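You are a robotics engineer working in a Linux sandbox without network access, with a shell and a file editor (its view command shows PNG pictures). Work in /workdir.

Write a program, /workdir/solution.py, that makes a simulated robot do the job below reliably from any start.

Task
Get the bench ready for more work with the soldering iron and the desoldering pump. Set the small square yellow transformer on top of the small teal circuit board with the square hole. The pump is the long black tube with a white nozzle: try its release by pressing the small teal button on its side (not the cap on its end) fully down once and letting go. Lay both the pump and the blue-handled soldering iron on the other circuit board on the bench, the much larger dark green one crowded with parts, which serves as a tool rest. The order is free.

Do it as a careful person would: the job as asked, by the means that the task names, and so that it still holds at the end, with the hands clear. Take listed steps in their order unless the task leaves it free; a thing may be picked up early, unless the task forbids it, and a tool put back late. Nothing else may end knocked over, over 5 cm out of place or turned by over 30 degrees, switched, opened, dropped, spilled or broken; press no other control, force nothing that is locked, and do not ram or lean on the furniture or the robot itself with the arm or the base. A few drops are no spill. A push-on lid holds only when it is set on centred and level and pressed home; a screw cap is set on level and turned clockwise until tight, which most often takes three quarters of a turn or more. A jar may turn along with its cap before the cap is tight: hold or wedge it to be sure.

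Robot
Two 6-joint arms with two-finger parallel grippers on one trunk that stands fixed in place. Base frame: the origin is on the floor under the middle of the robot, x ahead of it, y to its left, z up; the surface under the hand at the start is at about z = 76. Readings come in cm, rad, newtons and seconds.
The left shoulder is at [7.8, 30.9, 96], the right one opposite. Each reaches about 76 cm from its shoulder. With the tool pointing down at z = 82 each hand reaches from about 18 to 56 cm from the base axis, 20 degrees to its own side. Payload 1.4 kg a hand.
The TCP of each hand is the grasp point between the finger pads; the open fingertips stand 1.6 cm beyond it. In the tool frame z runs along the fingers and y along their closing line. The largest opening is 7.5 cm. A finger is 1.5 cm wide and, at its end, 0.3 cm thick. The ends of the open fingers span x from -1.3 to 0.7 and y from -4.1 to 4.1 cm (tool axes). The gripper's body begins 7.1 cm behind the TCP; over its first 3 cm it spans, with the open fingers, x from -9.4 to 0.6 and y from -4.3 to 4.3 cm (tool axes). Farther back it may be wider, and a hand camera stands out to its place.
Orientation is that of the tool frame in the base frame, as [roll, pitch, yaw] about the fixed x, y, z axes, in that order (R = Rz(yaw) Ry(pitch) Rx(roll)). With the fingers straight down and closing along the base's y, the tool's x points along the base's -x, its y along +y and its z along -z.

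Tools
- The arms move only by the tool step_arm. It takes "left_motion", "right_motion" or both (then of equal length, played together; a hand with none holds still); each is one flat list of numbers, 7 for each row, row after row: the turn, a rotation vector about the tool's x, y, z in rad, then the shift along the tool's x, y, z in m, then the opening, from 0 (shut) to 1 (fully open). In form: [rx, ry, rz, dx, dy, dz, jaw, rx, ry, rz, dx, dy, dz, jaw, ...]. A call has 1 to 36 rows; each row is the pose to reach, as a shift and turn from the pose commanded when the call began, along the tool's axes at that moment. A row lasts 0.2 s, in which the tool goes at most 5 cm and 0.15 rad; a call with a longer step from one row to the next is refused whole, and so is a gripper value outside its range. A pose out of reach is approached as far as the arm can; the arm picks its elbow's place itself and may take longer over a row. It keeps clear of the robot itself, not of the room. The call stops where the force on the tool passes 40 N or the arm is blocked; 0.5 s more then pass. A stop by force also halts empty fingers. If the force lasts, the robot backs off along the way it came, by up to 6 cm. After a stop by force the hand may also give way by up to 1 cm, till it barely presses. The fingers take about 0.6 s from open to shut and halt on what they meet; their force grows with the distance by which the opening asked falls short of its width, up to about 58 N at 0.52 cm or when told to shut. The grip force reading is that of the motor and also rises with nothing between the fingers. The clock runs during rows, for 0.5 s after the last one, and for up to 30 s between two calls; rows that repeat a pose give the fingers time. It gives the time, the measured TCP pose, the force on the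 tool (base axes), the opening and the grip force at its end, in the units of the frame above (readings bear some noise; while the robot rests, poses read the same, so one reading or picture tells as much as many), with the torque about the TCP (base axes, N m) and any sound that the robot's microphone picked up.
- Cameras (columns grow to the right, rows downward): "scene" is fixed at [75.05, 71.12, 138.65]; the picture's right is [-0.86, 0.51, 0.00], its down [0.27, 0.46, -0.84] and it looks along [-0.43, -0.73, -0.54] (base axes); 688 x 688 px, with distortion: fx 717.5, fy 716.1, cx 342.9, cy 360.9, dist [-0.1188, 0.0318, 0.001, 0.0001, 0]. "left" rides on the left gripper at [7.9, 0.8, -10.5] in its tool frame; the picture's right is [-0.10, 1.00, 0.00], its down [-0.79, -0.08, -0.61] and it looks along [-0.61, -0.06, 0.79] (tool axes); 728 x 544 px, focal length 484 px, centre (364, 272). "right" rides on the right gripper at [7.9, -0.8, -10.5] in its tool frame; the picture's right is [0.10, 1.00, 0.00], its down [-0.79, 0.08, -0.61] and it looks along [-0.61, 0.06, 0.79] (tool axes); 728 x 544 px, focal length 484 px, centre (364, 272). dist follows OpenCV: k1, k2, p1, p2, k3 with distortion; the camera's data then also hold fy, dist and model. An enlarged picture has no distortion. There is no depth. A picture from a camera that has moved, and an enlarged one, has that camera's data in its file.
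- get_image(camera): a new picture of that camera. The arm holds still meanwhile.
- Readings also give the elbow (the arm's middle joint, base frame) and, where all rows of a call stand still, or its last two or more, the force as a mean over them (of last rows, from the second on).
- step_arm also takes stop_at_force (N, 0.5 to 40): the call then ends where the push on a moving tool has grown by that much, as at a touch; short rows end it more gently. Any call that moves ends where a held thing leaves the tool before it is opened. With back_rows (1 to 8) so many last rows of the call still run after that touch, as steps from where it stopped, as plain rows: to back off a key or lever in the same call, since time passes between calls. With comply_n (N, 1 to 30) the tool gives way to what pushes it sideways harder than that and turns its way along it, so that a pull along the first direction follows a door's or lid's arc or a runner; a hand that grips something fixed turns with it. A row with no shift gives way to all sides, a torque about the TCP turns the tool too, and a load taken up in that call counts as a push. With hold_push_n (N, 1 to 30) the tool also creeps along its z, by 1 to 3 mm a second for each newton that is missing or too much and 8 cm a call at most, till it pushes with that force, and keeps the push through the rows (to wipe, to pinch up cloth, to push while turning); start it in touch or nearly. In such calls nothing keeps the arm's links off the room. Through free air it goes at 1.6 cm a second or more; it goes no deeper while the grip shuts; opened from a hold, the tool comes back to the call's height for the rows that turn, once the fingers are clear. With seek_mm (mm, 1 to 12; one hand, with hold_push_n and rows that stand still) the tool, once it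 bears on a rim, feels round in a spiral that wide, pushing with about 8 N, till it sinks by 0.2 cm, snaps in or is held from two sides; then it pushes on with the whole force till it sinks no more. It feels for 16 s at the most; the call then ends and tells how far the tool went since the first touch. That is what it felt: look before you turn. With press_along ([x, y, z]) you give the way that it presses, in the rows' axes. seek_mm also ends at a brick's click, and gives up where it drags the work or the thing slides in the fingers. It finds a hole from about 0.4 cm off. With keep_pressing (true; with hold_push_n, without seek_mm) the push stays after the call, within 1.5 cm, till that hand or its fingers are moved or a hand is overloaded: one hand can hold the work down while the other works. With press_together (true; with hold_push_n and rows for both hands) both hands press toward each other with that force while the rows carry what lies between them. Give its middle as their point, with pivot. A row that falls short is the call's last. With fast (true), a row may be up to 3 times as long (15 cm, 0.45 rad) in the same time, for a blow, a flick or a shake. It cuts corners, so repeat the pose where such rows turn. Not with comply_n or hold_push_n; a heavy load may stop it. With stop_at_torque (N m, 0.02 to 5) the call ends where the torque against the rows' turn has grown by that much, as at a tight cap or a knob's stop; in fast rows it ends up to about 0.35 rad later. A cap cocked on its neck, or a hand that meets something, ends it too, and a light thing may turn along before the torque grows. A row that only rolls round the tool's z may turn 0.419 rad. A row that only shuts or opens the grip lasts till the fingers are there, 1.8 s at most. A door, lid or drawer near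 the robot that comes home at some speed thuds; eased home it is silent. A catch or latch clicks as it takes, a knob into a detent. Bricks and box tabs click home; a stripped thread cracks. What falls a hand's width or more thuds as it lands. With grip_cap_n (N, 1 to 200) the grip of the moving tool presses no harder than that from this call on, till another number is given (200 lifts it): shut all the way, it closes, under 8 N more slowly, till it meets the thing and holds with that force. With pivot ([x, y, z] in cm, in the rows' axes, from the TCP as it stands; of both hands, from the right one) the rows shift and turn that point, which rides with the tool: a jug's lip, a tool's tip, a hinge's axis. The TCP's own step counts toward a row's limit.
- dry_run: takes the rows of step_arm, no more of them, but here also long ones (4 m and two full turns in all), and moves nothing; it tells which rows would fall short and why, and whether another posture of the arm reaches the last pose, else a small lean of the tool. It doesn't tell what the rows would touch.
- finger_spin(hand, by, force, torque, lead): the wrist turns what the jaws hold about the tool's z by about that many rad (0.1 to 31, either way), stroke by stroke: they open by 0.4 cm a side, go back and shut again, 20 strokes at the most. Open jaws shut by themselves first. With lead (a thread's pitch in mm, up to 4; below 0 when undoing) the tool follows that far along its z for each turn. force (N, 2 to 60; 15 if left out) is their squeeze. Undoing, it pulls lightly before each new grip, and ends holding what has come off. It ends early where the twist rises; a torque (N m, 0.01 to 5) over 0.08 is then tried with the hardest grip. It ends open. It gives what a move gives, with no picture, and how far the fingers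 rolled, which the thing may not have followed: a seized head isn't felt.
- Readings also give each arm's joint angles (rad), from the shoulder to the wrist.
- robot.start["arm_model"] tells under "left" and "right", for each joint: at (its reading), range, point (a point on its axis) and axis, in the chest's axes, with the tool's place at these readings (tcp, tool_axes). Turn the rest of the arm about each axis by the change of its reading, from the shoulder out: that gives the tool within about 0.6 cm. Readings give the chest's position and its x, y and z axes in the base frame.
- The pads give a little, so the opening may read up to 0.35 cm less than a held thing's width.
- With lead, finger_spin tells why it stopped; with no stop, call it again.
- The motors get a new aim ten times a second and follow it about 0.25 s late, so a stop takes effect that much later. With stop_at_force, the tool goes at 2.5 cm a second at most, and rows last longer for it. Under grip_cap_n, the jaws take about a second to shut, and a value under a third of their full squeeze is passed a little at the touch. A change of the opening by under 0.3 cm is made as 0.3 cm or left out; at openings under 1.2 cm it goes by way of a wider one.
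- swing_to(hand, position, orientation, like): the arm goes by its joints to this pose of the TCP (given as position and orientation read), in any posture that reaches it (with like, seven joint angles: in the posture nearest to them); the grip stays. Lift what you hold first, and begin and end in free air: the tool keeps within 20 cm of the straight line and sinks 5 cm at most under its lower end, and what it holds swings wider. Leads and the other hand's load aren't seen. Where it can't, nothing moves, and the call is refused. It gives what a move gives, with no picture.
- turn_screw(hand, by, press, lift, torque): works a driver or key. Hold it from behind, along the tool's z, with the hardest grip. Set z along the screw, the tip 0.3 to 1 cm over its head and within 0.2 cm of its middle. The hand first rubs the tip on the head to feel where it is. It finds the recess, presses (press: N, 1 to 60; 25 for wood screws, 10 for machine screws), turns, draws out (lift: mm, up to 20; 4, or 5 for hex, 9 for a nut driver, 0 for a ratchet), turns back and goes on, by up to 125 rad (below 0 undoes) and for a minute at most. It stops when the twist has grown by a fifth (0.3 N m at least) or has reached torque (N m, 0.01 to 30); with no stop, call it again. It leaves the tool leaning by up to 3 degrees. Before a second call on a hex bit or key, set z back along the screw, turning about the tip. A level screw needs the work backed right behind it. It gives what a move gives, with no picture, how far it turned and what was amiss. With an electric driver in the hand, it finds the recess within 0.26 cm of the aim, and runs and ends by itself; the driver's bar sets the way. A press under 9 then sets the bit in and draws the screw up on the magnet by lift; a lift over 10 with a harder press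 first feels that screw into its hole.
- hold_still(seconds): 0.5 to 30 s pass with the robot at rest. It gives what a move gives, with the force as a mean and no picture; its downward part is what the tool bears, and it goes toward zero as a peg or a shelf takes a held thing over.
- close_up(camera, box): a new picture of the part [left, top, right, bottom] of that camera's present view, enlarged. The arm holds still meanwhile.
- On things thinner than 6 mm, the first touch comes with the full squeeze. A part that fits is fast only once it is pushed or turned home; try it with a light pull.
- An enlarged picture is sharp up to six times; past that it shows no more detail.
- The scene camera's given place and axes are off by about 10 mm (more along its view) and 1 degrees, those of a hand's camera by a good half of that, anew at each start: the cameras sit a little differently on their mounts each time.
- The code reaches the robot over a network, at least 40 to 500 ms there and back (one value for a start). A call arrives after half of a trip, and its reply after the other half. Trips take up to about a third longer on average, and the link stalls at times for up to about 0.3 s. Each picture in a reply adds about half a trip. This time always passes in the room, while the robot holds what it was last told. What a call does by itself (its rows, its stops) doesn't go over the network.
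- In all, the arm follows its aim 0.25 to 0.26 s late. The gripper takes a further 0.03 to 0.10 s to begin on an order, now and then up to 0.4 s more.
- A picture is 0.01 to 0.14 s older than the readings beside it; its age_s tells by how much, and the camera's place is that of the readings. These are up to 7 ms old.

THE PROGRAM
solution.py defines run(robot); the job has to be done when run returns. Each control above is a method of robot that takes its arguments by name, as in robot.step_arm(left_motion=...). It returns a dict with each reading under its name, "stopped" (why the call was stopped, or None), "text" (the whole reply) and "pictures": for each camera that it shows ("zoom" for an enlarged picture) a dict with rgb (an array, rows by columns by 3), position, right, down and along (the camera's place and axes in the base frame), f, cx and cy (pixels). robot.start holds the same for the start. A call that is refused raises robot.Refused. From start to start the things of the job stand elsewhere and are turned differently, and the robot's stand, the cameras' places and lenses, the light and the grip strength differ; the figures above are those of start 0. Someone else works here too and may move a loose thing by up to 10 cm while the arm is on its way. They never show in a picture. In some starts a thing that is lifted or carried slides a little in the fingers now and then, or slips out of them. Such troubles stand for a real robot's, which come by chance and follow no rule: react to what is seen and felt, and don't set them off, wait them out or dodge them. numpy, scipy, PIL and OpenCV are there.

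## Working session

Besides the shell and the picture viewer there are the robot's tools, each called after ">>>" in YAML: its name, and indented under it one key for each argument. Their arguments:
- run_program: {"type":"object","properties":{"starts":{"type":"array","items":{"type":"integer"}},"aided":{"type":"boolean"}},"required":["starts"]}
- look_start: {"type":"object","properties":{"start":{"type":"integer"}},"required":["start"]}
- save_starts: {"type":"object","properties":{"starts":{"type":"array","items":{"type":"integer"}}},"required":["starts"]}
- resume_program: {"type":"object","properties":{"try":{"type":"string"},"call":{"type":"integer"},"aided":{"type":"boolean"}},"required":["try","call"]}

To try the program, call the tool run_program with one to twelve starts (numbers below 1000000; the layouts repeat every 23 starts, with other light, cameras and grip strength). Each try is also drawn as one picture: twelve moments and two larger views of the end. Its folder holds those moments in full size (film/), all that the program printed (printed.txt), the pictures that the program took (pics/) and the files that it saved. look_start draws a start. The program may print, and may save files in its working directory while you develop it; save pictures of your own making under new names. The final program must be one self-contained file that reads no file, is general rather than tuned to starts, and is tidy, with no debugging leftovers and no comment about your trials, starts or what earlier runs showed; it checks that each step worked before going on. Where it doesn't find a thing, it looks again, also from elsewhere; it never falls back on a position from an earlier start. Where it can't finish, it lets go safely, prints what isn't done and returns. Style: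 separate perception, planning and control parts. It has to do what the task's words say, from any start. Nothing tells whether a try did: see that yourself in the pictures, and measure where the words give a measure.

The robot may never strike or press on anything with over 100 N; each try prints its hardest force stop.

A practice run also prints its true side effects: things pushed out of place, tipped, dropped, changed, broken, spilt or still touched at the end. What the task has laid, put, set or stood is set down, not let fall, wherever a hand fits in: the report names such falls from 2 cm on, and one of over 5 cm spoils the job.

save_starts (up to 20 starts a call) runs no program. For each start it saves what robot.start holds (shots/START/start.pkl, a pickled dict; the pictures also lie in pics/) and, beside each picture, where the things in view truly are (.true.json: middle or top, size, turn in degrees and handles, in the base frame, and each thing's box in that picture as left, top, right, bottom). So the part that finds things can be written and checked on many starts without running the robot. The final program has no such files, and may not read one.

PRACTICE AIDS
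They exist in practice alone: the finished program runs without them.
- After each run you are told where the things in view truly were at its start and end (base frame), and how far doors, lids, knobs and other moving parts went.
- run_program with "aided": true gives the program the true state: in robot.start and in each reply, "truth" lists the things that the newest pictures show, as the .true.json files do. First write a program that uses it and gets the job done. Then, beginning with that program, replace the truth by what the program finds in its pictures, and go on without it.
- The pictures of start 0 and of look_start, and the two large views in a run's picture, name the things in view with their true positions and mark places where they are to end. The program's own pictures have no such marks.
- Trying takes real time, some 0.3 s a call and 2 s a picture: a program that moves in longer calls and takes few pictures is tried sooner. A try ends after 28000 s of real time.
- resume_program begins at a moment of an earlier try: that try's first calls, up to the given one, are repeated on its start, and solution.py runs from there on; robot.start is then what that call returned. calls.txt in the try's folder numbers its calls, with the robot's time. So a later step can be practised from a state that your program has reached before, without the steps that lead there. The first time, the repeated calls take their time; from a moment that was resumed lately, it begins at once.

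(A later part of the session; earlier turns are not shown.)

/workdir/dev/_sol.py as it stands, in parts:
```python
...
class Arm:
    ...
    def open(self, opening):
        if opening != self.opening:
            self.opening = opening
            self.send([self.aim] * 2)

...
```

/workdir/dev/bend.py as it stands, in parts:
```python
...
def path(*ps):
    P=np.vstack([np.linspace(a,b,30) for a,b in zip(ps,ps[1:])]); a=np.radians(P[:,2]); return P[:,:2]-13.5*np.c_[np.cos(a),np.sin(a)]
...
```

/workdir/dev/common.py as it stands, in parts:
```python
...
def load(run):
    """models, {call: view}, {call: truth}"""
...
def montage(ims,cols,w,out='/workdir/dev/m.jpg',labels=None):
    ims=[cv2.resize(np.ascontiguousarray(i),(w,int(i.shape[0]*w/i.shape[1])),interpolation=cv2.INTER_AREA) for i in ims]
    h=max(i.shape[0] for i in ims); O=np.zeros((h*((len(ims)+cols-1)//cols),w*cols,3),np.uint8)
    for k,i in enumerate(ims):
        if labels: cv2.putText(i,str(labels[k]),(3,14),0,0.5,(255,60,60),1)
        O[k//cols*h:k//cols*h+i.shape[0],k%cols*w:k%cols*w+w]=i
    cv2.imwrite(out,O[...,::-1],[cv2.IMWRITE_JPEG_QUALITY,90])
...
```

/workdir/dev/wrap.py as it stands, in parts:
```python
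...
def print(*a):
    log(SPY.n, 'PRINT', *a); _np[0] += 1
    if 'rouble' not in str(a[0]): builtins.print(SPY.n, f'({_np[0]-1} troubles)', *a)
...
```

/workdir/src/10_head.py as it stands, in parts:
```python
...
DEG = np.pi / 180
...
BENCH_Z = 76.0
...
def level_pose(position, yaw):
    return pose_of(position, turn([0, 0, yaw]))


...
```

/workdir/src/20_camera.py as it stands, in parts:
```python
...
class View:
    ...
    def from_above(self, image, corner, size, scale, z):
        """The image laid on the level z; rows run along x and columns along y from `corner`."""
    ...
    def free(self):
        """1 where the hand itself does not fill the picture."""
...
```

```bash
cd /workdir && cat src/20_camera.py; cat dev/common.py dev/wrap.py dev/var.py dev/mk.sh; ls runs | tail -60; ls runs/027_start1177 | head -80
```

```text
# ----------------------------------------------------------------------------------------------
# Perception: pictures and calibration
# ----------------------------------------------------------------------------------------------

# Edges of a fully open finger in the tool frame, with the number of samples on each.
FINGER_EDGES = [
    ((0.52, 3.89, 1.60), (0.25, 3.80, 1.73), 4), ((0.25, 3.80, 1.73), (-0.80, 3.75, 1.45), 8),
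    ((-0.80, 3.75, 1.45), (-4.32, 3.92, -2.56), 30), ((0.52, 3.89, 1.60), (0.53, 4.08, 1.54), 4),
    ((0.53, 4.08, 1.54), (0.55, 4.53, -1.17), 16), ((0.55, 4.53, -1.17), (0.58, 5.76, -4.20), 24),
    ((0.47, 4.08, -5.48), (-0.72, 4.12, -5.43), 10), ((0.50, 3.78, 0.59), (0.53, 4.10, -4.91), 16),
]
FINGER_HULL = np.array([(0.6, 3.7, 1.7), (0.6, 4.1, 1.7), (-0.9, 3.7, 1.6), (0.6, 6.2, -4.8),
                        (0.6, 6.3, -7.0), (0.6, 4.0, -7.0), (-7.5, 4.0, -6.0), (-7.5, 5.0, -6.0)])
PALM_HULL = np.array(list(itertools.product((0.8, -9.4), (-7.0, 7.0), (-6.0, -9.0))))
MIRROR = np.array([1.0, -1.0, 1.0])


def disc(radius):
    size = 2 * int(round(radius)) + 1
    return cv2.getStructuringElement(cv2.MORPH_ELLIPSE, (size, size))


def sample(image, pixels, outside=0.0):
    return map_coordinates(image, [pixels[..., 1], pixels[..., 0]], order=1, cval=outside)


class View:
    """A hand camera's picture, placed in the base frame by the arm's calibration."""

    def __init__(self, picture, hand, model, angles, opening):
        self.rgb = np.ascontiguousarray(picture["rgb"])
        self.hand, self.model, self.angles, self.opening = hand, model, angles, opening
        self.focal = picture["f"]
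        self.centre = np.array([picture["cx"], picture["cy"]]) - 0.5
        axes = np.array([picture["right"], picture["down"], picture["along"]]).T
        read_camera = pose_of(picture["position"], turn(turn_vector(axes)))
        self.read_mount = inverse(model.read_pose(angles)) @ read_camera
        self.place()

    def place(self):
        self.mount = self.read_mount @ self.model.mount_error
        self.tool = self.model.true_pose(self.angles)
        self.camera = self.tool @ self.mount
        self.eye = self.camera[:3, 3]

    def project(self, points, camera=None):
        local = transform(inverse(self.camera if camera is None else camera), points)
        return local[..., :2] / np.maximum(local[..., 2:], 0.1) * self.focal + self.centre

    def shows(self, points):
        return sample(self.free, self.project(points)) > 0

    def local_rays(self, pixels):
        flat = (np.asarray(pixels, float) - self.centre) / self.focal
        return np.concatenate([flat, np.ones_like(flat[..., :1])], axis=-1)

    def on_level(self, pixels, z):
        """Where the pixels' rays meet the level z."""
        rays = self.local_rays(pixels) @ self.camera[:3, :3].T
        return self.eye + rays * (z - self.eye[2]) / np.minimum(rays[..., 2:], -1e-3)

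    def from_above(self, image, corner, size, scale, z):
        """The image laid on the level z; rows run along x and columns along y from `corner`."""
        lens = np.array([[self.focal, 0, self.centre[0]], [0, self.focal, self.centre[1]], [0, 0, 1]])
        grid = np.column_stack([[0, 1 / scale, 0], [1 / scale, 0, 0], np.r_[corner[:2], z] - self.eye])
        warp = lens @ self.camera[:3, :3].T @ grid
        rows, columns = int(size[0] * scale), int(size[1] * scale)
        flat = cv2.warpPerspective(image, warp, (columns, rows), flags=cv2.WARP_INVERSE_MAP | cv2.INTER_LINEAR)
        depth = warp[2, 0] * np.arange(columns) + warp[2, 1] * np.arange(rows)[:, None] + warp[2, 2]
        flat[depth < 2] = 0
        return flat

    @cached_property
    def free(self):
        """1 where the hand itself does not fill the picture."""
        mask = np.ones(self.rgb.shape[:2], np.uint8)
        finger = FINGER_HULL - [0, (FULL_OPENING - self.opening) / 2, 0]
        for hull in (finger, finger * MIRROR, PALM_HULL):
            cv2.fillConvexPoly(mask, cv2.convexHull(self.project(hull, self.mount).astype(np.int32)), 0)
        return cv2.erode(mask, disc(2))


def small_pose(values):
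    return pose_of(values[:3], turn(values[3:] * DEG))


class FingerFit:
    """Finds the open fingers as the edges that all of a hand's pictures have in common."""

    def __init__(self, views):
        self.view = views[0]
        points = np.vstack([np.linspace(a, b, 2 * n + 1)[1::2] for a, b, n in FINGER_EDGES])
        tangents = np.vstack([[np.subtract(b, a)] * n for a, b, n in FINGER_EDGES])
        self.points, tangents = np.vstack([points, points * MIRROR]), np.vstack([tangents, tangents * MIRROR])
        edges = np.percentile([self.edge_strength(view) for view in views], 30, axis=0).astype(np.float32)
        ridges = cv2.GaussianBlur(edges, (0, 0), 1.5) - cv2.GaussianBlur(edges, (0, 0), 6)
        wide = cv2.GaussianBlur(np.maximum(ridges, 0), (0, 0), 4)
        local = transform(inverse(self.view.read_mount), self.points[::2])
        shifts = np.array(list(itertools.product(np.arange(-2.1, 2.11, 0.15), repeat=3)))
        scores = np.concatenate([sample(wide, self.view.project(local - some[:, None], np.eye(4))).mean(axis=1)
                                 for some in np.array_split(shifts, 20)])
        self.error = np.r_[shifts[scores.argmax()], 0, 0, 0]
        for reach in (10, 7, 5, 4):
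            mount = self.view.read_mount @ small_pose(self.error)
            pixels = self.view.project(self.points, mount)
            self.normals = unit(self.view.project(self.points + 0.01 * tangents, mount) - pixels)[:, ::-1] * [1, -1]
            steps = np.arange(-reach, reach + 0.1, 0.25)
            profile = sample(ridges, pixels[:, None] + self.normals[:, None] * steps[:, None])
            self.found = pixels + self.normals * steps[profile.argmax(axis=1), None]
            self.seen = profile.max(axis=1) > 0.05
            self.error = least_squares(self.misses, self.error, loss="soft_l1").x

    @staticmethod
    def edge_strength(view):
        image = np.log(cv2.GaussianBlur(view.rgb.astype(np.float32), (0, 0), 1.2) + 10)
        slope = np.sqrt((cv2.Sobel(image, -1, 1, 0) ** 2 + cv2.Sobel(image, -1, 0, 1) ** 2).sum(axis=2))
        return slope / (slope + 0.3)

    def misses(self, error):
        pixels = self.view.project(self.points, self.view.read_mount @ small_pose(error))
        return np.r_[np.sum((pixels - self.found) * self.normals, axis=1) * self.seen, error / 0.45]


def flat_features(view, middle, span, z):
    """The places and descriptors of features in a square of the picture laid on the level z."""
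    scale, corner = 14, middle - span / 2

    def flat(image):
        return view.from_above(image, corner, (span, span), scale, z)

    grey = cv2.createCLAHE(3, (6, 6)).apply(cv2.cvtColor(view.rgb, cv2.COLOR_RGB2GRAY))
    mask = cv2.erode(flat(view.free), disc(7))
    keys, descriptors = cv2.SIFT_create(1500, contrastThreshold=0.02).detectAndCompute(flat(grey), mask)
    places = [[corner[0] + key.pt[1] / scale, corner[1] + key.pt[0] / scale, z] for key in keys]
    return np.reshape(places, (-1, 3)), descriptors


def pair_features(first, second, reach):
    """Pairs of places, at most `reach` apart, whose features look alike."""
    (places_a, marks_a), (places_b, marks_b) = first, second
    matches = cv2.BFMatcher().knnMatch(marks_a, marks_b, k=2) if min(len(places_a), len(places_b)) > 2 else []
    pairs = np.reshape([(places_a[best.queryIdx], places_b[best.trainIdx]) for best, rival in matches
                        if best.distance < 0.78 * rival.distance], (-1, 2, 3))
    return pairs[norm(pairs[:, 0] - pairs[:, 1]) < reach]


def near_boards(view):
    smooth = cv2.GaussianBlur(view.rgb.astype(np.float32), (0, 0), 3)
    return cv2.dilate((smooth[..., 1] > 1.15 * smooth[..., 0]).astype(np.uint8), disc(25))


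def match_views(views):
    """For features seen twice: both views' numbers, both rays, and whether it lies on the bare bench."""
    features = [flat_features(view, view.eye + 20 * view.camera[:3, 2], 60, BENCH_Z) for view in views]
    boards, found = [near_boards(view) for view in views], []
    for i, j in itertools.combinations(range(len(views)), 2):
        pairs = pair_features(features[i], features[j], 12)
        if len(pairs) < 12:
            continue
        pairs = pairs[np.flatnonzero(cv2.findHomography(pairs[:, 0, :2], pairs[:, 1, :2], cv2.RANSAC, 0.8)[1])]
        if len(pairs) < 10:
            continue
        first, second = views[i].project(pairs[:, 0]), views[j].project(pairs[:, 1])
        bare = sample(boards[i], first) == 0
        for group in (np.flatnonzero(bare), np.flatnonzero(~bare)):
            found += [(i, j, views[i].local_rays(first[k]), views[j].local_rays(second[k]), bare[k])
                      for k in group[::len(group) // 30 + 1]]
    return [np.array(column) for column in zip(*found)]


def calibrate(models, views):
    """Fits joint offsets, sag and camera mounts so that all views agree on the bench top."""
    fingers = {hand: FingerFit([view for view in views if view.hand == hand]) for hand in HANDS}
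    for view in views:
        view.model.mount_error = small_pose(fingers[view.hand].error)
        view.place()
    matches = match_views(views)
    if not matches or len(matches[0]) < 100:
        raise StepFailed("the hand cameras see too little of the bench")
    first, second, rays_first, rays_second, bare = matches
    torques = [view.model.gravity_torques(view.angles) for view in views]
    usual = np.array([0, 0, 0, 0, 0, 0, 0.04, 0.08, 0.7, 0, 0, 0])
    spread = np.array([1.5, 0.8, 0.8, 3.0, 2.0, 3.0, 0.04, 0.06, 0.3, 0.6, 0.6, 0.6])
    play = np.array([0, 0, 0, 0, 0.25 * DEG, 0])

    def adopt(values):
        for hand, own in zip(HANDS, values[:36].reshape(2, 18)):
            models[hand].offsets = own[:6] * DEG
            models[hand].softness = np.array([0, own[6], own[7], own[8], own[8], 0]) * DEG
            models[hand].base_shift = own[9:12]
            models[hand].mount_error = small_pose(own[12:])

    def camera_of(view, torque, loose):
        model = view.model
        tool = model.read_pose(view.angles + model.offsets + model.softness * torque + play * loose)
        return moved(tool, model.base_shift) @ view.read_mount @ model.mount_error

    def on_bench(cameras, rays):
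        slopes = np.einsum("nij,nj->ni", cameras[:, :3, :3], rays)
        slopes = slopes[:, :2] / np.maximum(-slopes[:, 2:], 0.1)
        heights = cameras[:, 2, 3] - BENCH_Z
        return cameras[:, :2, 3] + slopes * heights[:, None], slopes, heights * (1 + norm(slopes) ** 2) ** 0.75

    def misses(values, tolerance):
        adopt(values)
        cameras = np.array([camera_of(*given) for given in zip(views, torques, values[36:])])
        a, slope_a, range_a = on_bench(cameras[first], rays_first)
        b, slope_b, range_b = on_bench(cameras[second], rays_second)
        gap = (a - b) * (views[0].focal / np.hypot(range_a, range_b))[:, None]
        parallax = unit(slope_a - slope_b)
        pixels = np.r_[gap[:, 0] * parallax[:, 1] - gap[:, 1] * parallax[:, 0], np.sum(gap * parallax, axis=1)[bare]]
        parts = [0.7 * np.sign(pixels) * np.sqrt(np.log1p((pixels / tolerance) ** 2)), values[36:]]
        for hand, own in zip(HANDS, values[:36].reshape(2, 18)):
            parts += [(own[:12] - usual) / spread, np.arcsinh(fingers[hand].misses(own[12:]))]
        return np.concatenate(parts)

    values = np.r_[usual, fingers["left"].error, usual, fingers["right"].error, np.zeros(len(views))]
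    for tolerance in (15.0, 3.0, 0.7):
        values = least_squares(misses, values, args=(tolerance,), max_nfev=10, ftol=1e-4).x
    adopt(values)
    for view in views:
        view.place()


import glob,pickle,sys,time,os
_src=''.join(open(f).read() for f in sorted(glob.glob('/workdir/src/[0-9]*.py')))
open('/workdir/dev/_sol.py','w').write(_src)
from _sol import *
import _sol
np.set_printoptions(precision=2, suppress=True, linewidth=200)
def load_old(run,cal=True):
    st=pickle.load(open(run+'/start.pkl','rb')); L=[l for l in pickle.load(open(run+'/log.pkl','rb')) if l['cam']!='scene']
    M={h:ArmModel(st,h) for h in HANDS}
    if cal:
        for h,v in pickle.load(open(run+'/cal.pkl','rb')).items(): M[h].offsets,M[h].softness,M[h].base_shift,M[h].mount_error=v
    V=[View(l['pic'],l['cam'],M[l['cam']],np.array(l['state'][l['cam']+'_joint angles'])[ArmModel.JOINTS],l['state'][l['cam']+'_width']) for l in L]
    T={}
    for l in L: T.update({x['name']:x for x in l['truth']})
    return M,V,T
NAMES={IRON:'soldering iron',PUMP:'desoldering pump',TRANSFORMER:'small transformer',GREEN_BOARD:'wide green scrap board',TEAL_BOARD:'power circuit board'}
SC=[]
_bo=_sol.best_of
def _best(c,l):
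    SC[:]=sorted([round(float(x[0]),2) for x in c])[::-1][:3]; return _bo(c,l)
_sol.best_of=_best
def err(name,p,T):
    t=T[NAMES[name]]
    return np.r_[p[:3,3]-t['centre'],wrap(yaw_of(p[:3,0])-t['yaw']*DEG,np.pi if name in(GREEN_BOARD,TRANSFORMER) else 2*np.pi)/DEG]
def load(run):
    """models, {call: view}, {call: truth}"""
    if not run.startswith('/'): run='/workdir/runs/'+run
    if os.path.exists(run+'/cal.pkl'):
        M,V,T=load_old(run); return M,dict(enumerate(V)),{i:T for i in range(len(V))}
    D=pickle.load(open(run+'/log.pkl','rb'))
    M={h:ArmModel(D['start'],h) for h in HANDS}
    for h,v in D['cal'].items(): M[h].offsets,M[h].softness,M[h].base_shift,M[h].mount_error=v
    V={};T={}
    for c in D['calls']:
        T[c['n']]=c['truth']
        if 'cam' in c:
            h=c['cam']; f=f"{run}/v{c['n']:03d}.jpg"
            if not os.path.exists(f) or c["n"]>900: continue
            V[c['n']]=View(dict(c['pic'],rgb=cv2.imread(f)[...,::-1]),h,M[h],np.array(c['state'][h+'_joint angles'])[ArmModel.JOINTS],c['state'][h+'_width'])
    return M,V,T
def montage(ims,cols,w,out='/workdir/dev/m.jpg',labels=None):
    ims=[cv2.resize(np.ascontiguousarray(i),(w,int(i.shape[0]*w/i.shape[1])),interpolation=cv2.INTER_AREA) for i in ims]
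    h=max(i.shape[0] for i in ims); O=np.zeros((h*((len(ims)+cols-1)//cols),w*cols,3),np.uint8)
    for k,i in enumerate(ims):
        if labels: cv2.putText(i,str(labels[k]),(3,14),0,0.5,(255,60,60),1)
        O[k//cols*h:k//cols*h+i.shape[0],k%cols*w:k%cols*w+w]=i
    cv2.imwrite(out,O[...,::-1],[cv2.IMWRITE_JPEG_QUALITY,90])
def find(name,S,floor=76.1):
    return BoardMap(name,S).find() if name in SURFACE else find_thing(name,S,floor)
import json
def layout(s):
    st=pickle.load(open(f'/workdir/shots/{s}/start.pkl','rb')); T={}
    for k in (s,s+23,s-23):
        for f in glob.glob(f'/workdir/shots/{k}/pics/*.true.json'):
            for t in json.load(open(f))['things']: T.setdefault(t['name'],t)
    P={n:level_pose(T[k]['centre'],T[k]['yaw']*DEG) for n,k in NAMES.items() if k in T}
    z=-np.array(T['pump release button']['axis']); x=P[PUMP][:3,0]; y=unit(np.cross(z,x)); P[PUMP][:3,:3]=np.c_[x,y,np.cross(x,y)]
    return {h:ArmModel(st,h) for h in HANDS},P
def show(t): return f'({t[0,3]:.0f},{t[1,3]:.0f},{t[2,3]:.1f}|'+','.join(f'{a:.0f}' for a in tool_angles(t)/DEG)+')'
def showg(g): return f'G({g.along:.1f},{g.facing/DEG:.0f},{g.pitch/DEG:.0f},{g.roll/DEG:.0f})'


# ---- practice only ----
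import pickle, time, traceback
np.set_printoptions(precision=2, suppress=True, linewidth=220)
_LOGF = open('log.txt', 'w')
def log(*a):
    builtins.print(*a, file=_LOGF, flush=True)
class _Spy:
    def __init__(s, robot):
        s.r = robot; s.start = robot.start; s.Refused = robot.Refused; s.n = 0; s.calls = []; s.last = robot.start; s.truth = {}
        s.note(robot.start)
    def note(s, rep):
        for t in rep.get('truth') or []: s.truth[t['name']] = t
    def get_image(s, camera):
        rep = s.r.get_image(camera=camera); s.n += 1; s.note(rep)
        rep['pictures'][camera]['n'] = s.n
        s.calls.append(dict(n=s.n, cam=camera, pic={k: v for k, v in rep['pictures'][camera].items() if k != 'rgb'}, state={k: v for k, v in s.last.items() if k not in ('pictures', 'truth', 'arm_model')}, truth=dict(s.truth)))
        log(f'   [{s.n}] picture {camera}')
        cv2.imwrite(f'v{s.n:03d}.jpg', rep['pictures'][camera]['rgb'][..., ::-1], [cv2.IMWRITE_JPEG_QUALITY, 98, cv2.IMWRITE_JPEG_SAMPLING_FACTOR, cv2.IMWRITE_JPEG_SAMPLING_FACTOR_444])
        return rep
    def step_arm(s, **kw):
        rep = s.r.step_arm(**kw); s.n += 1; s.last = rep; s.note(rep)
        for h in HANDS:
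            if h + '_motion' in kw:
                m = kw[h + '_motion']
                log(f"   [{s.n}] t{rep['time']:.0f} {h[0]} rows{len(m)//7} jaw{m[-1]*7.5:.1f}", {k: v for k, v in kw.items() if 'motion' not in k} or '', np.array(rep[h + '_position']), 'F', np.array(rep[h + '_ft_force']), 'w', rep[h + '_width'], rep[h + '_gripper_force'], rep['stopped'] or '', rep.get('sound') or '', 'OOR' if 'out of reach' in rep['text'] else '')
                if kw.get('grip_cap_n') == BUTTON_FORCE: log(s.n, 'SQUEEZE', rep[h + '_width'], rep[h + '_gripper_force'], {k: v for k, v in s.truth.get('pump release button', {}).items() if k not in ('name', 'box', 'size')})
        s.calls.append(dict(n=s.n, text=rep['text'][:1500], truth=dict(s.truth)))
        return rep
    def __getattr__(s, k):
        f = getattr(s.r, k)
        def g(**kw):
            s.n += 1; rep = f(**kw); s.note(rep); s.last = rep; log(f'   [{s.n}]', k, rep['time'], rep['stopped']); return rep
        return g
_MODELS = {}
_cal = calibrate
def calibrate(models, views):
    t = time.process_time(); _cal(models, views); _MODELS.update(models)
    log('calibrated', round(time.process_time() - t, 1), *[m.offsets / DEG for m in models.values()])
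_run = run
def run(robot):
    global SPY
    SPY = _Spy(robot)
    try:
        _run(SPY)
    except Exception:
        log(traceback.format_exc()); print(traceback.format_exc()[-200:])
    pickle.dump(dict(start={k: v for k, v in robot.start.items() if k != 'pictures'}, calls=SPY.calls, cal={h: (m.offsets, m.softness, m.base_shift, m.mount_error) for h, m in _MODELS.items()}), open('log.pkl', 'wb'))
    log('cpu', time.process_time())
_NAMES={IRON:'soldering iron',PUMP:'desoldering pump',TRANSFORMER:'small transformer',GREEN_BOARD:'wide green scrap board',TEAL_BOARD:'power circuit board'}
def _f(v):
    if isinstance(v, np.ndarray) and v.shape == (4, 4):
        return f'({v[0,3]:.2f},{v[1,3]:.2f},{v[2,3]:.2f}|y{yaw_of(v[:3,0])/DEG:.0f} e{np.arcsin(v[2,0])/DEG:.0f} r{np.arctan2(v[2,1],v[2,2])/DEG:.0f})'
    if isinstance(v, np.ndarray) and v.ndim == 1: return f'{v[0]:.1f}..{v[-1]:.1f}#{len(v)}' if len(v) else '-'
    if isinstance(v, Grip): return f'G({v.along:.1f},{v.facing/DEG:.0f},{v.pitch/DEG:.0f},{v.roll/DEG:.0f})'
    if isinstance(v, (tuple, list)): return '[' + ' '.join(map(_f, v)) + ']'
    if isinstance(v, float): return f'{v:.2f}'
    return str(v)
_SC = []
_bo = best_of
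def best_of(c, l):
    _SC[:] = sorted([round(float(x[0]), 2) for x in c])[::-1][:1]; return _bo(c, l)
_depth = [0]
def _roll():
    T = SPY.truth
    if 'pump release button' not in T: return None
    z = -np.array(T['pump release button']['axis']); y = T['desoldering pump']['yaw'] * DEG
    return round(np.arctan2(z[0] * np.sin(y) - z[1] * np.cos(y), z[2]) / DEG)
def _trace(owner, name, extra=None):
    f = getattr(owner, name) if owner else globals()[name]
    def g(*a, **k):
        _depth[0] += 1; t = time.process_time()
        try: r = f(*a, **k)
        finally: _depth[0] -= 1
        if _depth[0] == 0:
            n = next((x for x in a if isinstance(x, str) and x in _NAMES), PUMP if 'pump' in name else None)
            tr = SPY.truth.get(_NAMES.get(n)) if 'plan' not in name else None
            log(f'{SPY.n} {name}', n or '', _f(r), extra(a, r) if extra else '', _SC if 'plan' not in name else '', ('true', tr['centre'], tr['yaw'], *([_roll()] if n == PUMP else [])) if tr else '', f'{time.process_time()-t:.1f}s')
        return r
    if owner: setattr(owner, name, g)
    else: globals()[name] = g
for _n in ('plan_grasp', 'plan_set_down', 'track_thing', 'is_in_place', 'track_board', 'cord_passes'): _trace(None, _n)
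_trace(Job, 'note', lambda a, r: _f(a[0].places.get(a[1])))
_trace(Arm, 'settle'); _trace(Arm, 'lower', lambda a, r: _f(a[0].pose))
import builtins
_np = [0]
def print(*a):
    log(SPY.n, 'PRINT', *a); _np[0] += 1
    if 'rouble' not in str(a[0]): builtins.print(SPY.n, f'({_np[0]-1} troubles)', *a)
_mv = Arm.move
def _move(self, *poses, **k):
    _mv(self, *poses, **k); log('   [ miss', self.pose[:3,3]-poses[-1][:3,3], 'lead', (self.aim-self.angles)/DEG)
Arm.move = _move
_st = Arm.settle
def _settle(self, pose, tol):
    try: _st(self, pose, tol)
    finally: log('   [ settled', self.pose[:3,3]-pose[:3,3])
Arm.settle = _settle
_lw = Arm.lower
def _lower(self, most):
    a = self.pose; r = _lw(self, most); log(SPY.n, 'lowered', self.pose[:3,3]-a[:3,3], r); return r
Arm.lower = _lower
_fo = Arm.follow
def _follow(self, way):
    _fo(self, way)
    if self.load: log('   [ drag', self.pose[:3,3]-self.model.true_pose(way[-1])[:3,3])
Arm.follow = _follow
import os, re
_pc = plan_carry
def _variant():
    m = re.search(r'start(\d+)', os.getcwd())
    if m: return int(m.group(1)) // 23 % 4
    k = 0
    while True:
        try: os.mkdir(f'/tmp/variantb{k}'); return k % 4
        except FileExistsError: k += 1
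_V = []
def _v():
    if not _V: _V.append(_variant())
    return _V[0]
def plan_carry(model, name, start, end, places):
    way = _pc(model, name, start, end, places); v = _v()
    line = model.line(start, end, 1.0)
    if v == 0: way = [moved(start, [0, -16, 0.5])] + way
    if v == 1: way = [moved(start, [-1, -2, 9]), moved(line[len(line) // 2], [0, 0, 9])] + way
    if v == 3: way = [moved(start, [0, -12, 7]), moved(line[len(line) * 2 // 3], [0, 0, 5])] + way
    return way
_rp = resting_places
def resting_places(name, places):
    return [(c, p @ pose_of((-3 * (_v() == 2), 0, 0))) for c, p in _rp(name, places)]
def _work(self):
    self.prepare(); self.may_stay(IRON); self.attempt(self.advance, IRON)
    SPY.get_image('scene')
    o, last = [], None
    for c in SPY.calls:
        d = c['truth'].get('steel parts dish'); i = c['truth'].get('soldering iron')
        if d and d['centre'] != last: o.append(f"{d['centre'][:2]}{d['yaw']:.0f}@{np.round(i['centre']).astype(int)}"); last = d['centre']
    print('V', _v(), *o)
Job.work = _work
#!/bin/bash
cd /workdir; cat src/[0-9]*.py "$@" dev/wrap.py > solution.py; python -m py_compile solution.py
017_start41
017_start45
018_start41
018_start45
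018_start46
018_start50
018_start64
018_start68
018_start87
018_start91
019_start1016
019_start1039
019_start1062
019_start1085
020_start1001
020_start1002
020_start1003
020_start1004
020_start1005
020_start1007
020_start1009
020_start1030
021_start100
021_start101
021_start102
021_start103
021_start104
021_start105
021_start106
021_start107
022_start108
022_start109
022_start110
022_start111
022_start112
022_start113
022_start114
022_start115
023_start108
024_start1012
024_start1019
024_start1022
024_start1023
024_start1027
024_start1028
024_start1051
024_start1074
025_start116
025_start117
025_start118
025_start119
025_start120
025_start121
025_start122
025_start131
026_start119
027_start1108
027_start1131
027_start1154
027_start1177
calls.txt
film
film.png
log.pkl
log.txt
printed.txt
solution.py
v005.jpg
v007.jpg
v009.jpg
v011.jpg
v013.jpg
v015.jpg
v017.jpg
v019.jpg
v021.jpg
v023.jpg
v025.jpg
v027.jpg
v029.jpg
v031.jpg
v033.jpg
v035.jpg
v037.jpg
v039.jpg
v041.jpg
v043.jpg
v045.jpg
v047.jpg
v049.jpg
v051.jpg
v054.jpg
v057.jpg
v071.jpg
v082.jpg
```

```bash
cd /workdir/dev && cat > topv.py <<'EOF'
from common import *
import sys
M,V,T=load(sys.argv[1])
ns=[int(a) for a in sys.argv[2:]]
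ims=[]
for n in ns:
    v=V[n]
    ims.append(v.rgb)
for n in ns:
    v=V[n]
    ims.append(v.from_above(v.rgb,np.array([50,-45.]),(45,60),10,BENCH_Z+0.3)[::-1,::-1])
montage(ims,len(ns),600,labels=ns+ns)
print({k:(t['centre'] if 'centre' in t else None,t.get('size')) for k,t in T[max(T)].items()})
EOF
./py topv.py 027_start1177 47 49 51; grep -v '^   \[' ../runs/027_start1177/log.txt | cut -c1-200
```

```text
calibrated 7.8 [-0.51 -1.51  1.29  0.43 -2.93 -1.67] [ 0.66 -1.64  1.76 -0.58  1.35  2.52]
39 note green board True (42.40,-25.40,76.75|y46 e0 r0) [0.83] ('true', [43.1, -25.2, 76.8], 46.0) 1.3s
39 note teal board True (36.00,-3.00,76.85|y-162 e0 r0) [0.72] ('true', [36.8, -2.7, 76.9], -163.0) 0.9s
39 note soldering iron True (65.32,-8.05,77.21|y173 e9 r0) [0.53] ('true', [65.5, -7.7, 77.1], 173.0) 2.2s
39 note desoldering pump True (52.67,11.93,77.10|y-90 e0 r32) [0.84] ('true', [53.3, 12.2, 77.1], -90.0, 29) 3.9s
39 note transformer True (44.28,11.55,76.75|y79 e0 r-0) [0.72] ('true', [44.9, 11.6, 76.6], 78.0) 4.4s
45 note green board True (42.40,-25.40,76.75|y46 e0 r0) [0.81] ('true', [43.1, -25.2, 76.8], 46.0) 0.8s
51 note soldering iron True (65.08,-7.88,77.20|y174 e9 r0) [0.61] ('true', [65.5, -7.7, 77.1], 173.0) 0.6s
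51 is_in_place soldering iron False  [0.61] ('true', [65.5, -7.7, 77.1], 173.0) 0.0s
51 plan_grasp  [2.03 right G(0.3,180,40,5)]    0.7s
54 track_thing soldering iron (65.25,-8.12,77.21|y174 e9 r0)  [0.65] ('true', [65.5, -7.7, 77.1], 173.0) 0.0s
56 settle  None  [0.65]  0.0s
57 track_thing soldering iron None  [0.0] ('true', [65.5, -7.7, 77.1], 173.0) 0.0s
59 settle  None  [0.0]  0.0s
61 plan_set_down  [-0.58 (43.28,-28.37,78.09|y-134 e-40 r180)]    0.1s
71 track_board green board (42.17,-25.22,76.75|y46 e0 r0)  [0.0] ('true', [43.1, -25.2, 76.8], 46.0) 0.3s
77 lower  True (42.96,-28.35,79.49|y-135 e-40 r179) [0.0]  0.0s
77 lowered [ 0.1   0.01 -0.5 ] True
82 PRINT V 3 [77.0, -23.0]-90@[66 -8 77]
cpu 24.91561782Traceback (most recent call last):
  File "/workdir/dev/topv.py", line 3, in <module>
    M,V,T=load(sys.argv[1])
          ~~~~^^^^^^^^^^^^^
  File "/workdir/dev/common.py", line 39, in load
    V[c['n']]=View(dict(c['pic'],rgb=cv2.imread(f)[...,::-1]),h,M[h],np.array(c['state'][h+'_joint angles'])[ArmModel.JOINTS],c['state'][h+'_width'])
                                                                ~^^^
KeyError: 'scene'
```

View /workdir/dev/m.jpg

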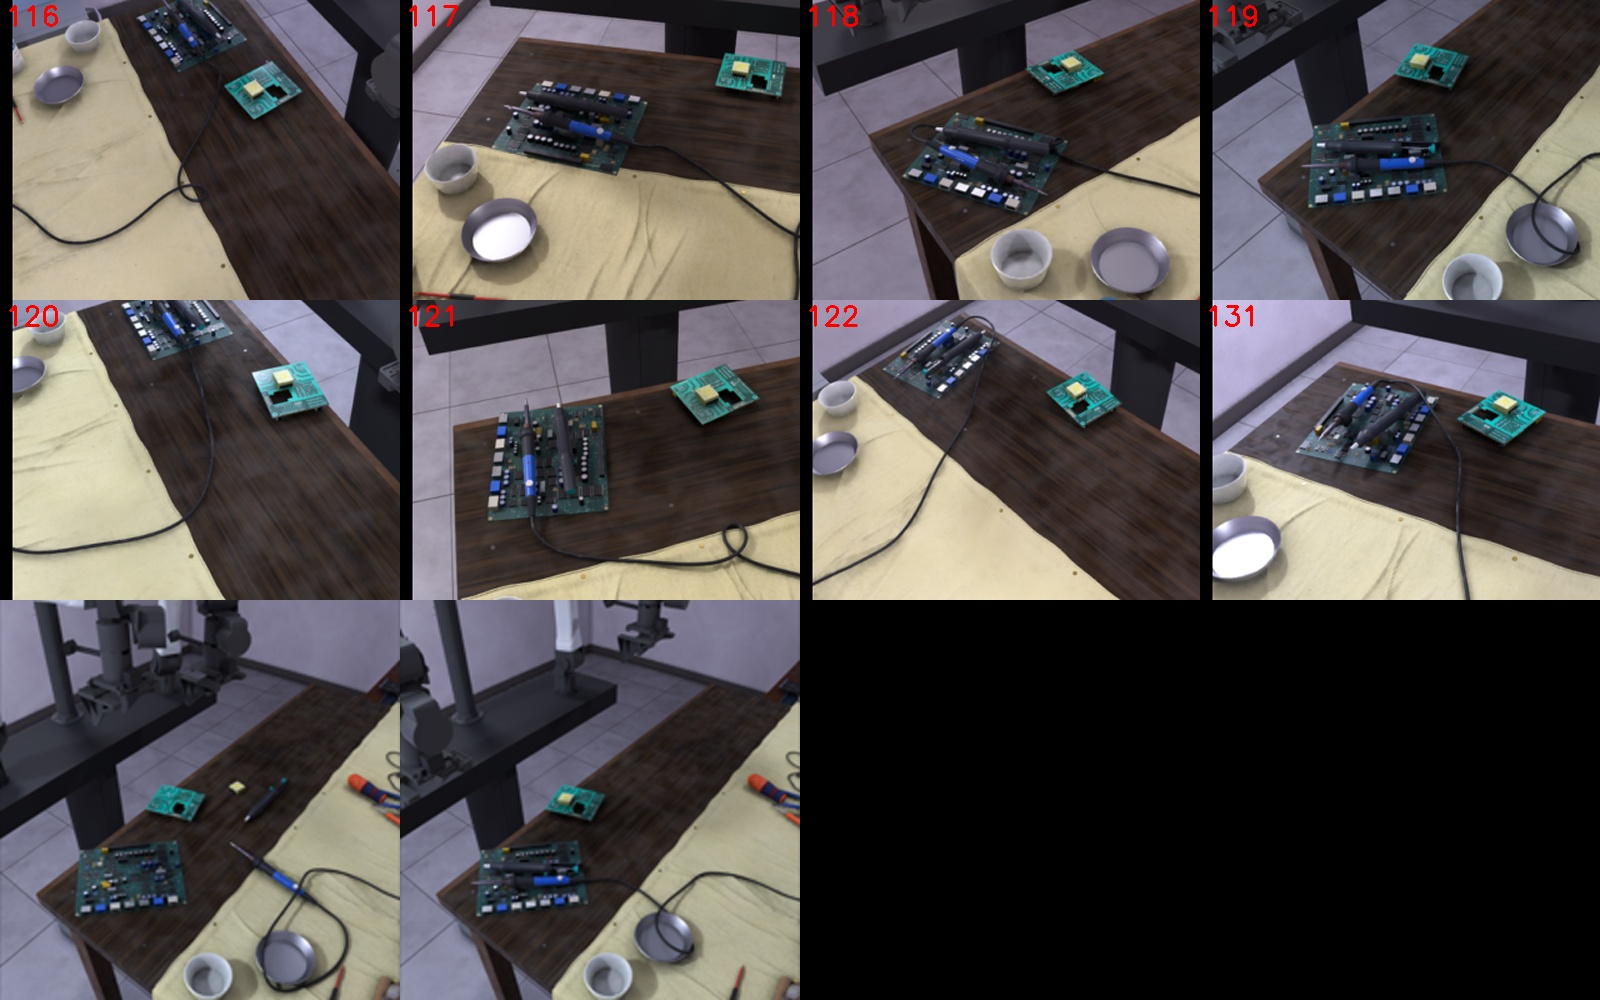

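```bash
cd /workdir/dev && sed -i "s/        if 'cam' in c:/        if c.get('cam') in HANDS:/" common.py && ./py topv.py 027_start1177 47 49 51
```

```text
{'small transformer': ([44.9, 11.6, 76.6], [4.5, 2.9, 1.3]), 'power circuit board': ([36.8, -2.7, 76.9], [11.5, 10.0, 1.7]), 'pump release button': ([52.7, 15.1, 78.1], None), 'desoldering pump': ([53.3, 12.2, 77.1], [20.0, 2.2, 2.2]), 'wide green scrap board': ([43.3, -25.1, 76.8], [21.0, 17.0, 1.5]), 'soldering iron': ([44.8, -27.5, 78.2], [21.8, 2.6, 2.6]), 'pump plunger': ([53.3, 19.9, 77.1], None), 'iron temperature wheel': ([49.3, -23.4, 78.4], None), 'large screwdriver': ([81.0, 28.5, 77.1], [29.5, 3.7, 3.7]), 'small screwdriver': ([83.3, 24.2, 76.7], [17.4, 1.4, 1.4]), 'nipper handle': ([81.5, 29.0, 77.8], None), 'wire nippers': ([80.8, 33.7, 76.7], [13.5, 3.0, 0.8]), 'soldering iron cord': ([70.8, -14.3, 77.0], None), 'red test probe': ([87.0, 31.8, 77.0], [11.8, 1.2, 1.2]), 'white solvent dish': ([69.0, -34.0, 77.7], [7.6, 7.4, 3.5]), 'steel parts dish': ([77.0, -23.0, 77.0], [10.0, 9.8, 1.9]), 'spliced stiff wire': ([87.2, -24.4, 76.3], [11.9, 2.0, 0.6]), 'blue bottle cap': ([85.0, -34.5, 87.1], [3.0, 3.0, 1.5]), 'alcohol bottle': ([85.0, -34.5, 81.8], [5.0, 5.0, 11.6]), 'board capacitor': ([40.5, -1.4, 76.8], [1.2, 1.2, 1.2]), 'test lamp': ([94.0, -19.5, 78.4], [7.0, 4.0, 4.9]), 'bench outlet switch': ([98.6, -7.6, 79.6], None), 'soldering iron plug': ([98.5, -1.0, 80.4], [3.4, 3.4, 4.3])}
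```

View /workdir/dev/m.jpg

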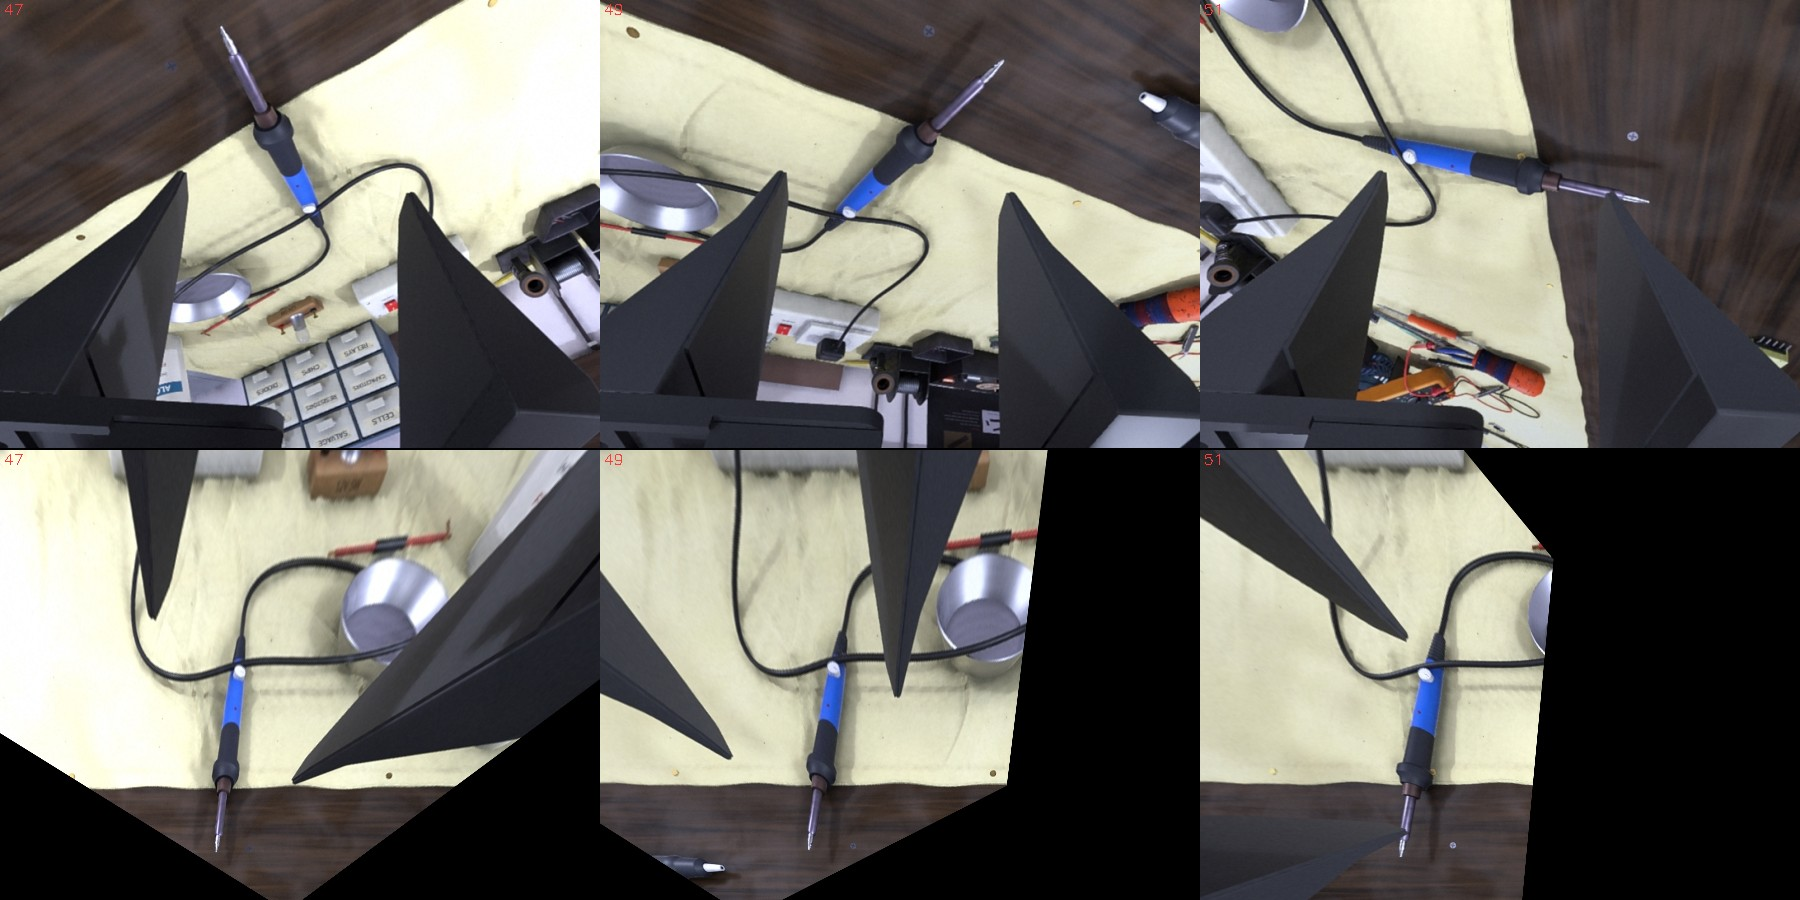

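```bash
cd /workdir/dev && cat > ivs.py <<'EOF'
from common import *
import re
def iron_views(run):
    """views of the first close look at the iron, the pose found there, and the survey views"""
    txt=open(f'/workdir/runs/{run}/log.txt').read()
    m=re.findall(r'^(\d+) note soldering iron True \(([-\d.]+),([-\d.]+),([-\d.]+)\|y(-?\d+).*\n\d+ is_in_place',txt,re.M)
    if not m: return None
    n,x,y,z,yaw=m[0]; n=int(n)
    M,V,T=load(run)
    ks=[k for k in sorted(V) if k<=n][-3:]
    return M,[V[k] for k in ks],level_pose((float(x),float(y),float(z)),int(yaw)*DEG),[V[k] for k in sorted(V)[:18]],T[n]
def allruns():
    R={}
    for r in sorted(os.listdir('/workdir/runs')):
        if os.path.exists(f'/workdir/runs/{r}/log.pkl') and os.path.exists(f'/workdir/runs/{r}/log.txt') and glob.glob(f'/workdir/runs/{r}/v0*.jpg') and re.search(r'^\d+ note soldering iron True.*\n\d+ is_in_place',open(f'/workdir/runs/{r}/log.txt').read(),re.M):
            R.setdefault(int(r.split('start')[1])%23,[]).append(r)
    return R
if __name__=='__main__':
    R=allruns()
    for k in sorted(R): print(k,R[k])
    ims=[];labs=[]
    for k in sorted(R):
        M,vs,p,sv,T=iron_views(R[k][-1])
        acc=0
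        for v in vs:
            f=v.free[...,None].astype(np.float32)
            acc=acc+v.from_above(np.dstack([v.rgb*f,f]),np.array([30,-45.]),(70,90),5,BENCH_Z+0.3)
        ims.append((acc[...,:3]/np.maximum(acc[...,3:],0.5)).astype(np.uint8)[::-1,::-1]); labs.append(k)
    montage(ims,5,390,labels=labs)
EOF
./py ivs.py
```

```text
0 ['010_start0', '018_start46', '024_start1012']
1 ['010_start1']
2 ['008_start2', '009_start2', '014_start25']
3 ['009_start3', '014_start26']
4 ['010_start4', '012_start4', '014_start27', '018_start50', '019_start1016', '019_start1039', '019_start1062', '019_start1085', '027_start1108', '027_start1131', '027_start1154', '027_start1177']
5 ['010_start5', '011_start5', '014_start28']
6 ['010_start6']
7 ['010_start7', '011_start7', '012_start7', '014_start30', '024_start1019']
8 ['010_start8', '013_start8']
9 ['009_start9', '014_start32']
10 ['010_start10', '011_start10', '012_start10', '024_start1022']
11 ['010_start11', '011_start11', '012_start11', '024_start1023']
12 ['010_start12', '013_start12', '016_start35', '020_start1001']
13 ['012_start13', '016_start36', '020_start1002']
14 ['012_start14', '016_start37', '020_start1003']
15 ['013_start15', '016_start38', '020_start1004', '024_start1027']
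16 ['011_start16', '014_start39', '020_start1005', '024_start1028', '024_start1051', '024_start1074']
17 ['013_start17', '016_start40']
18 ['013_start18', '016_start41', '017_start18', '017_start41', '018_start41', '018_start64', '018_start87', '020_start1007', '020_start1030']
19 ['013_start19', '016_start42']
20 ['013_start20', '016_start43', '020_start1009']
21 ['011_start21', '014_start44']
22 ['013_start22', '017_start22', '017_start45', '018_start45', '018_start68', '018_start91']
```

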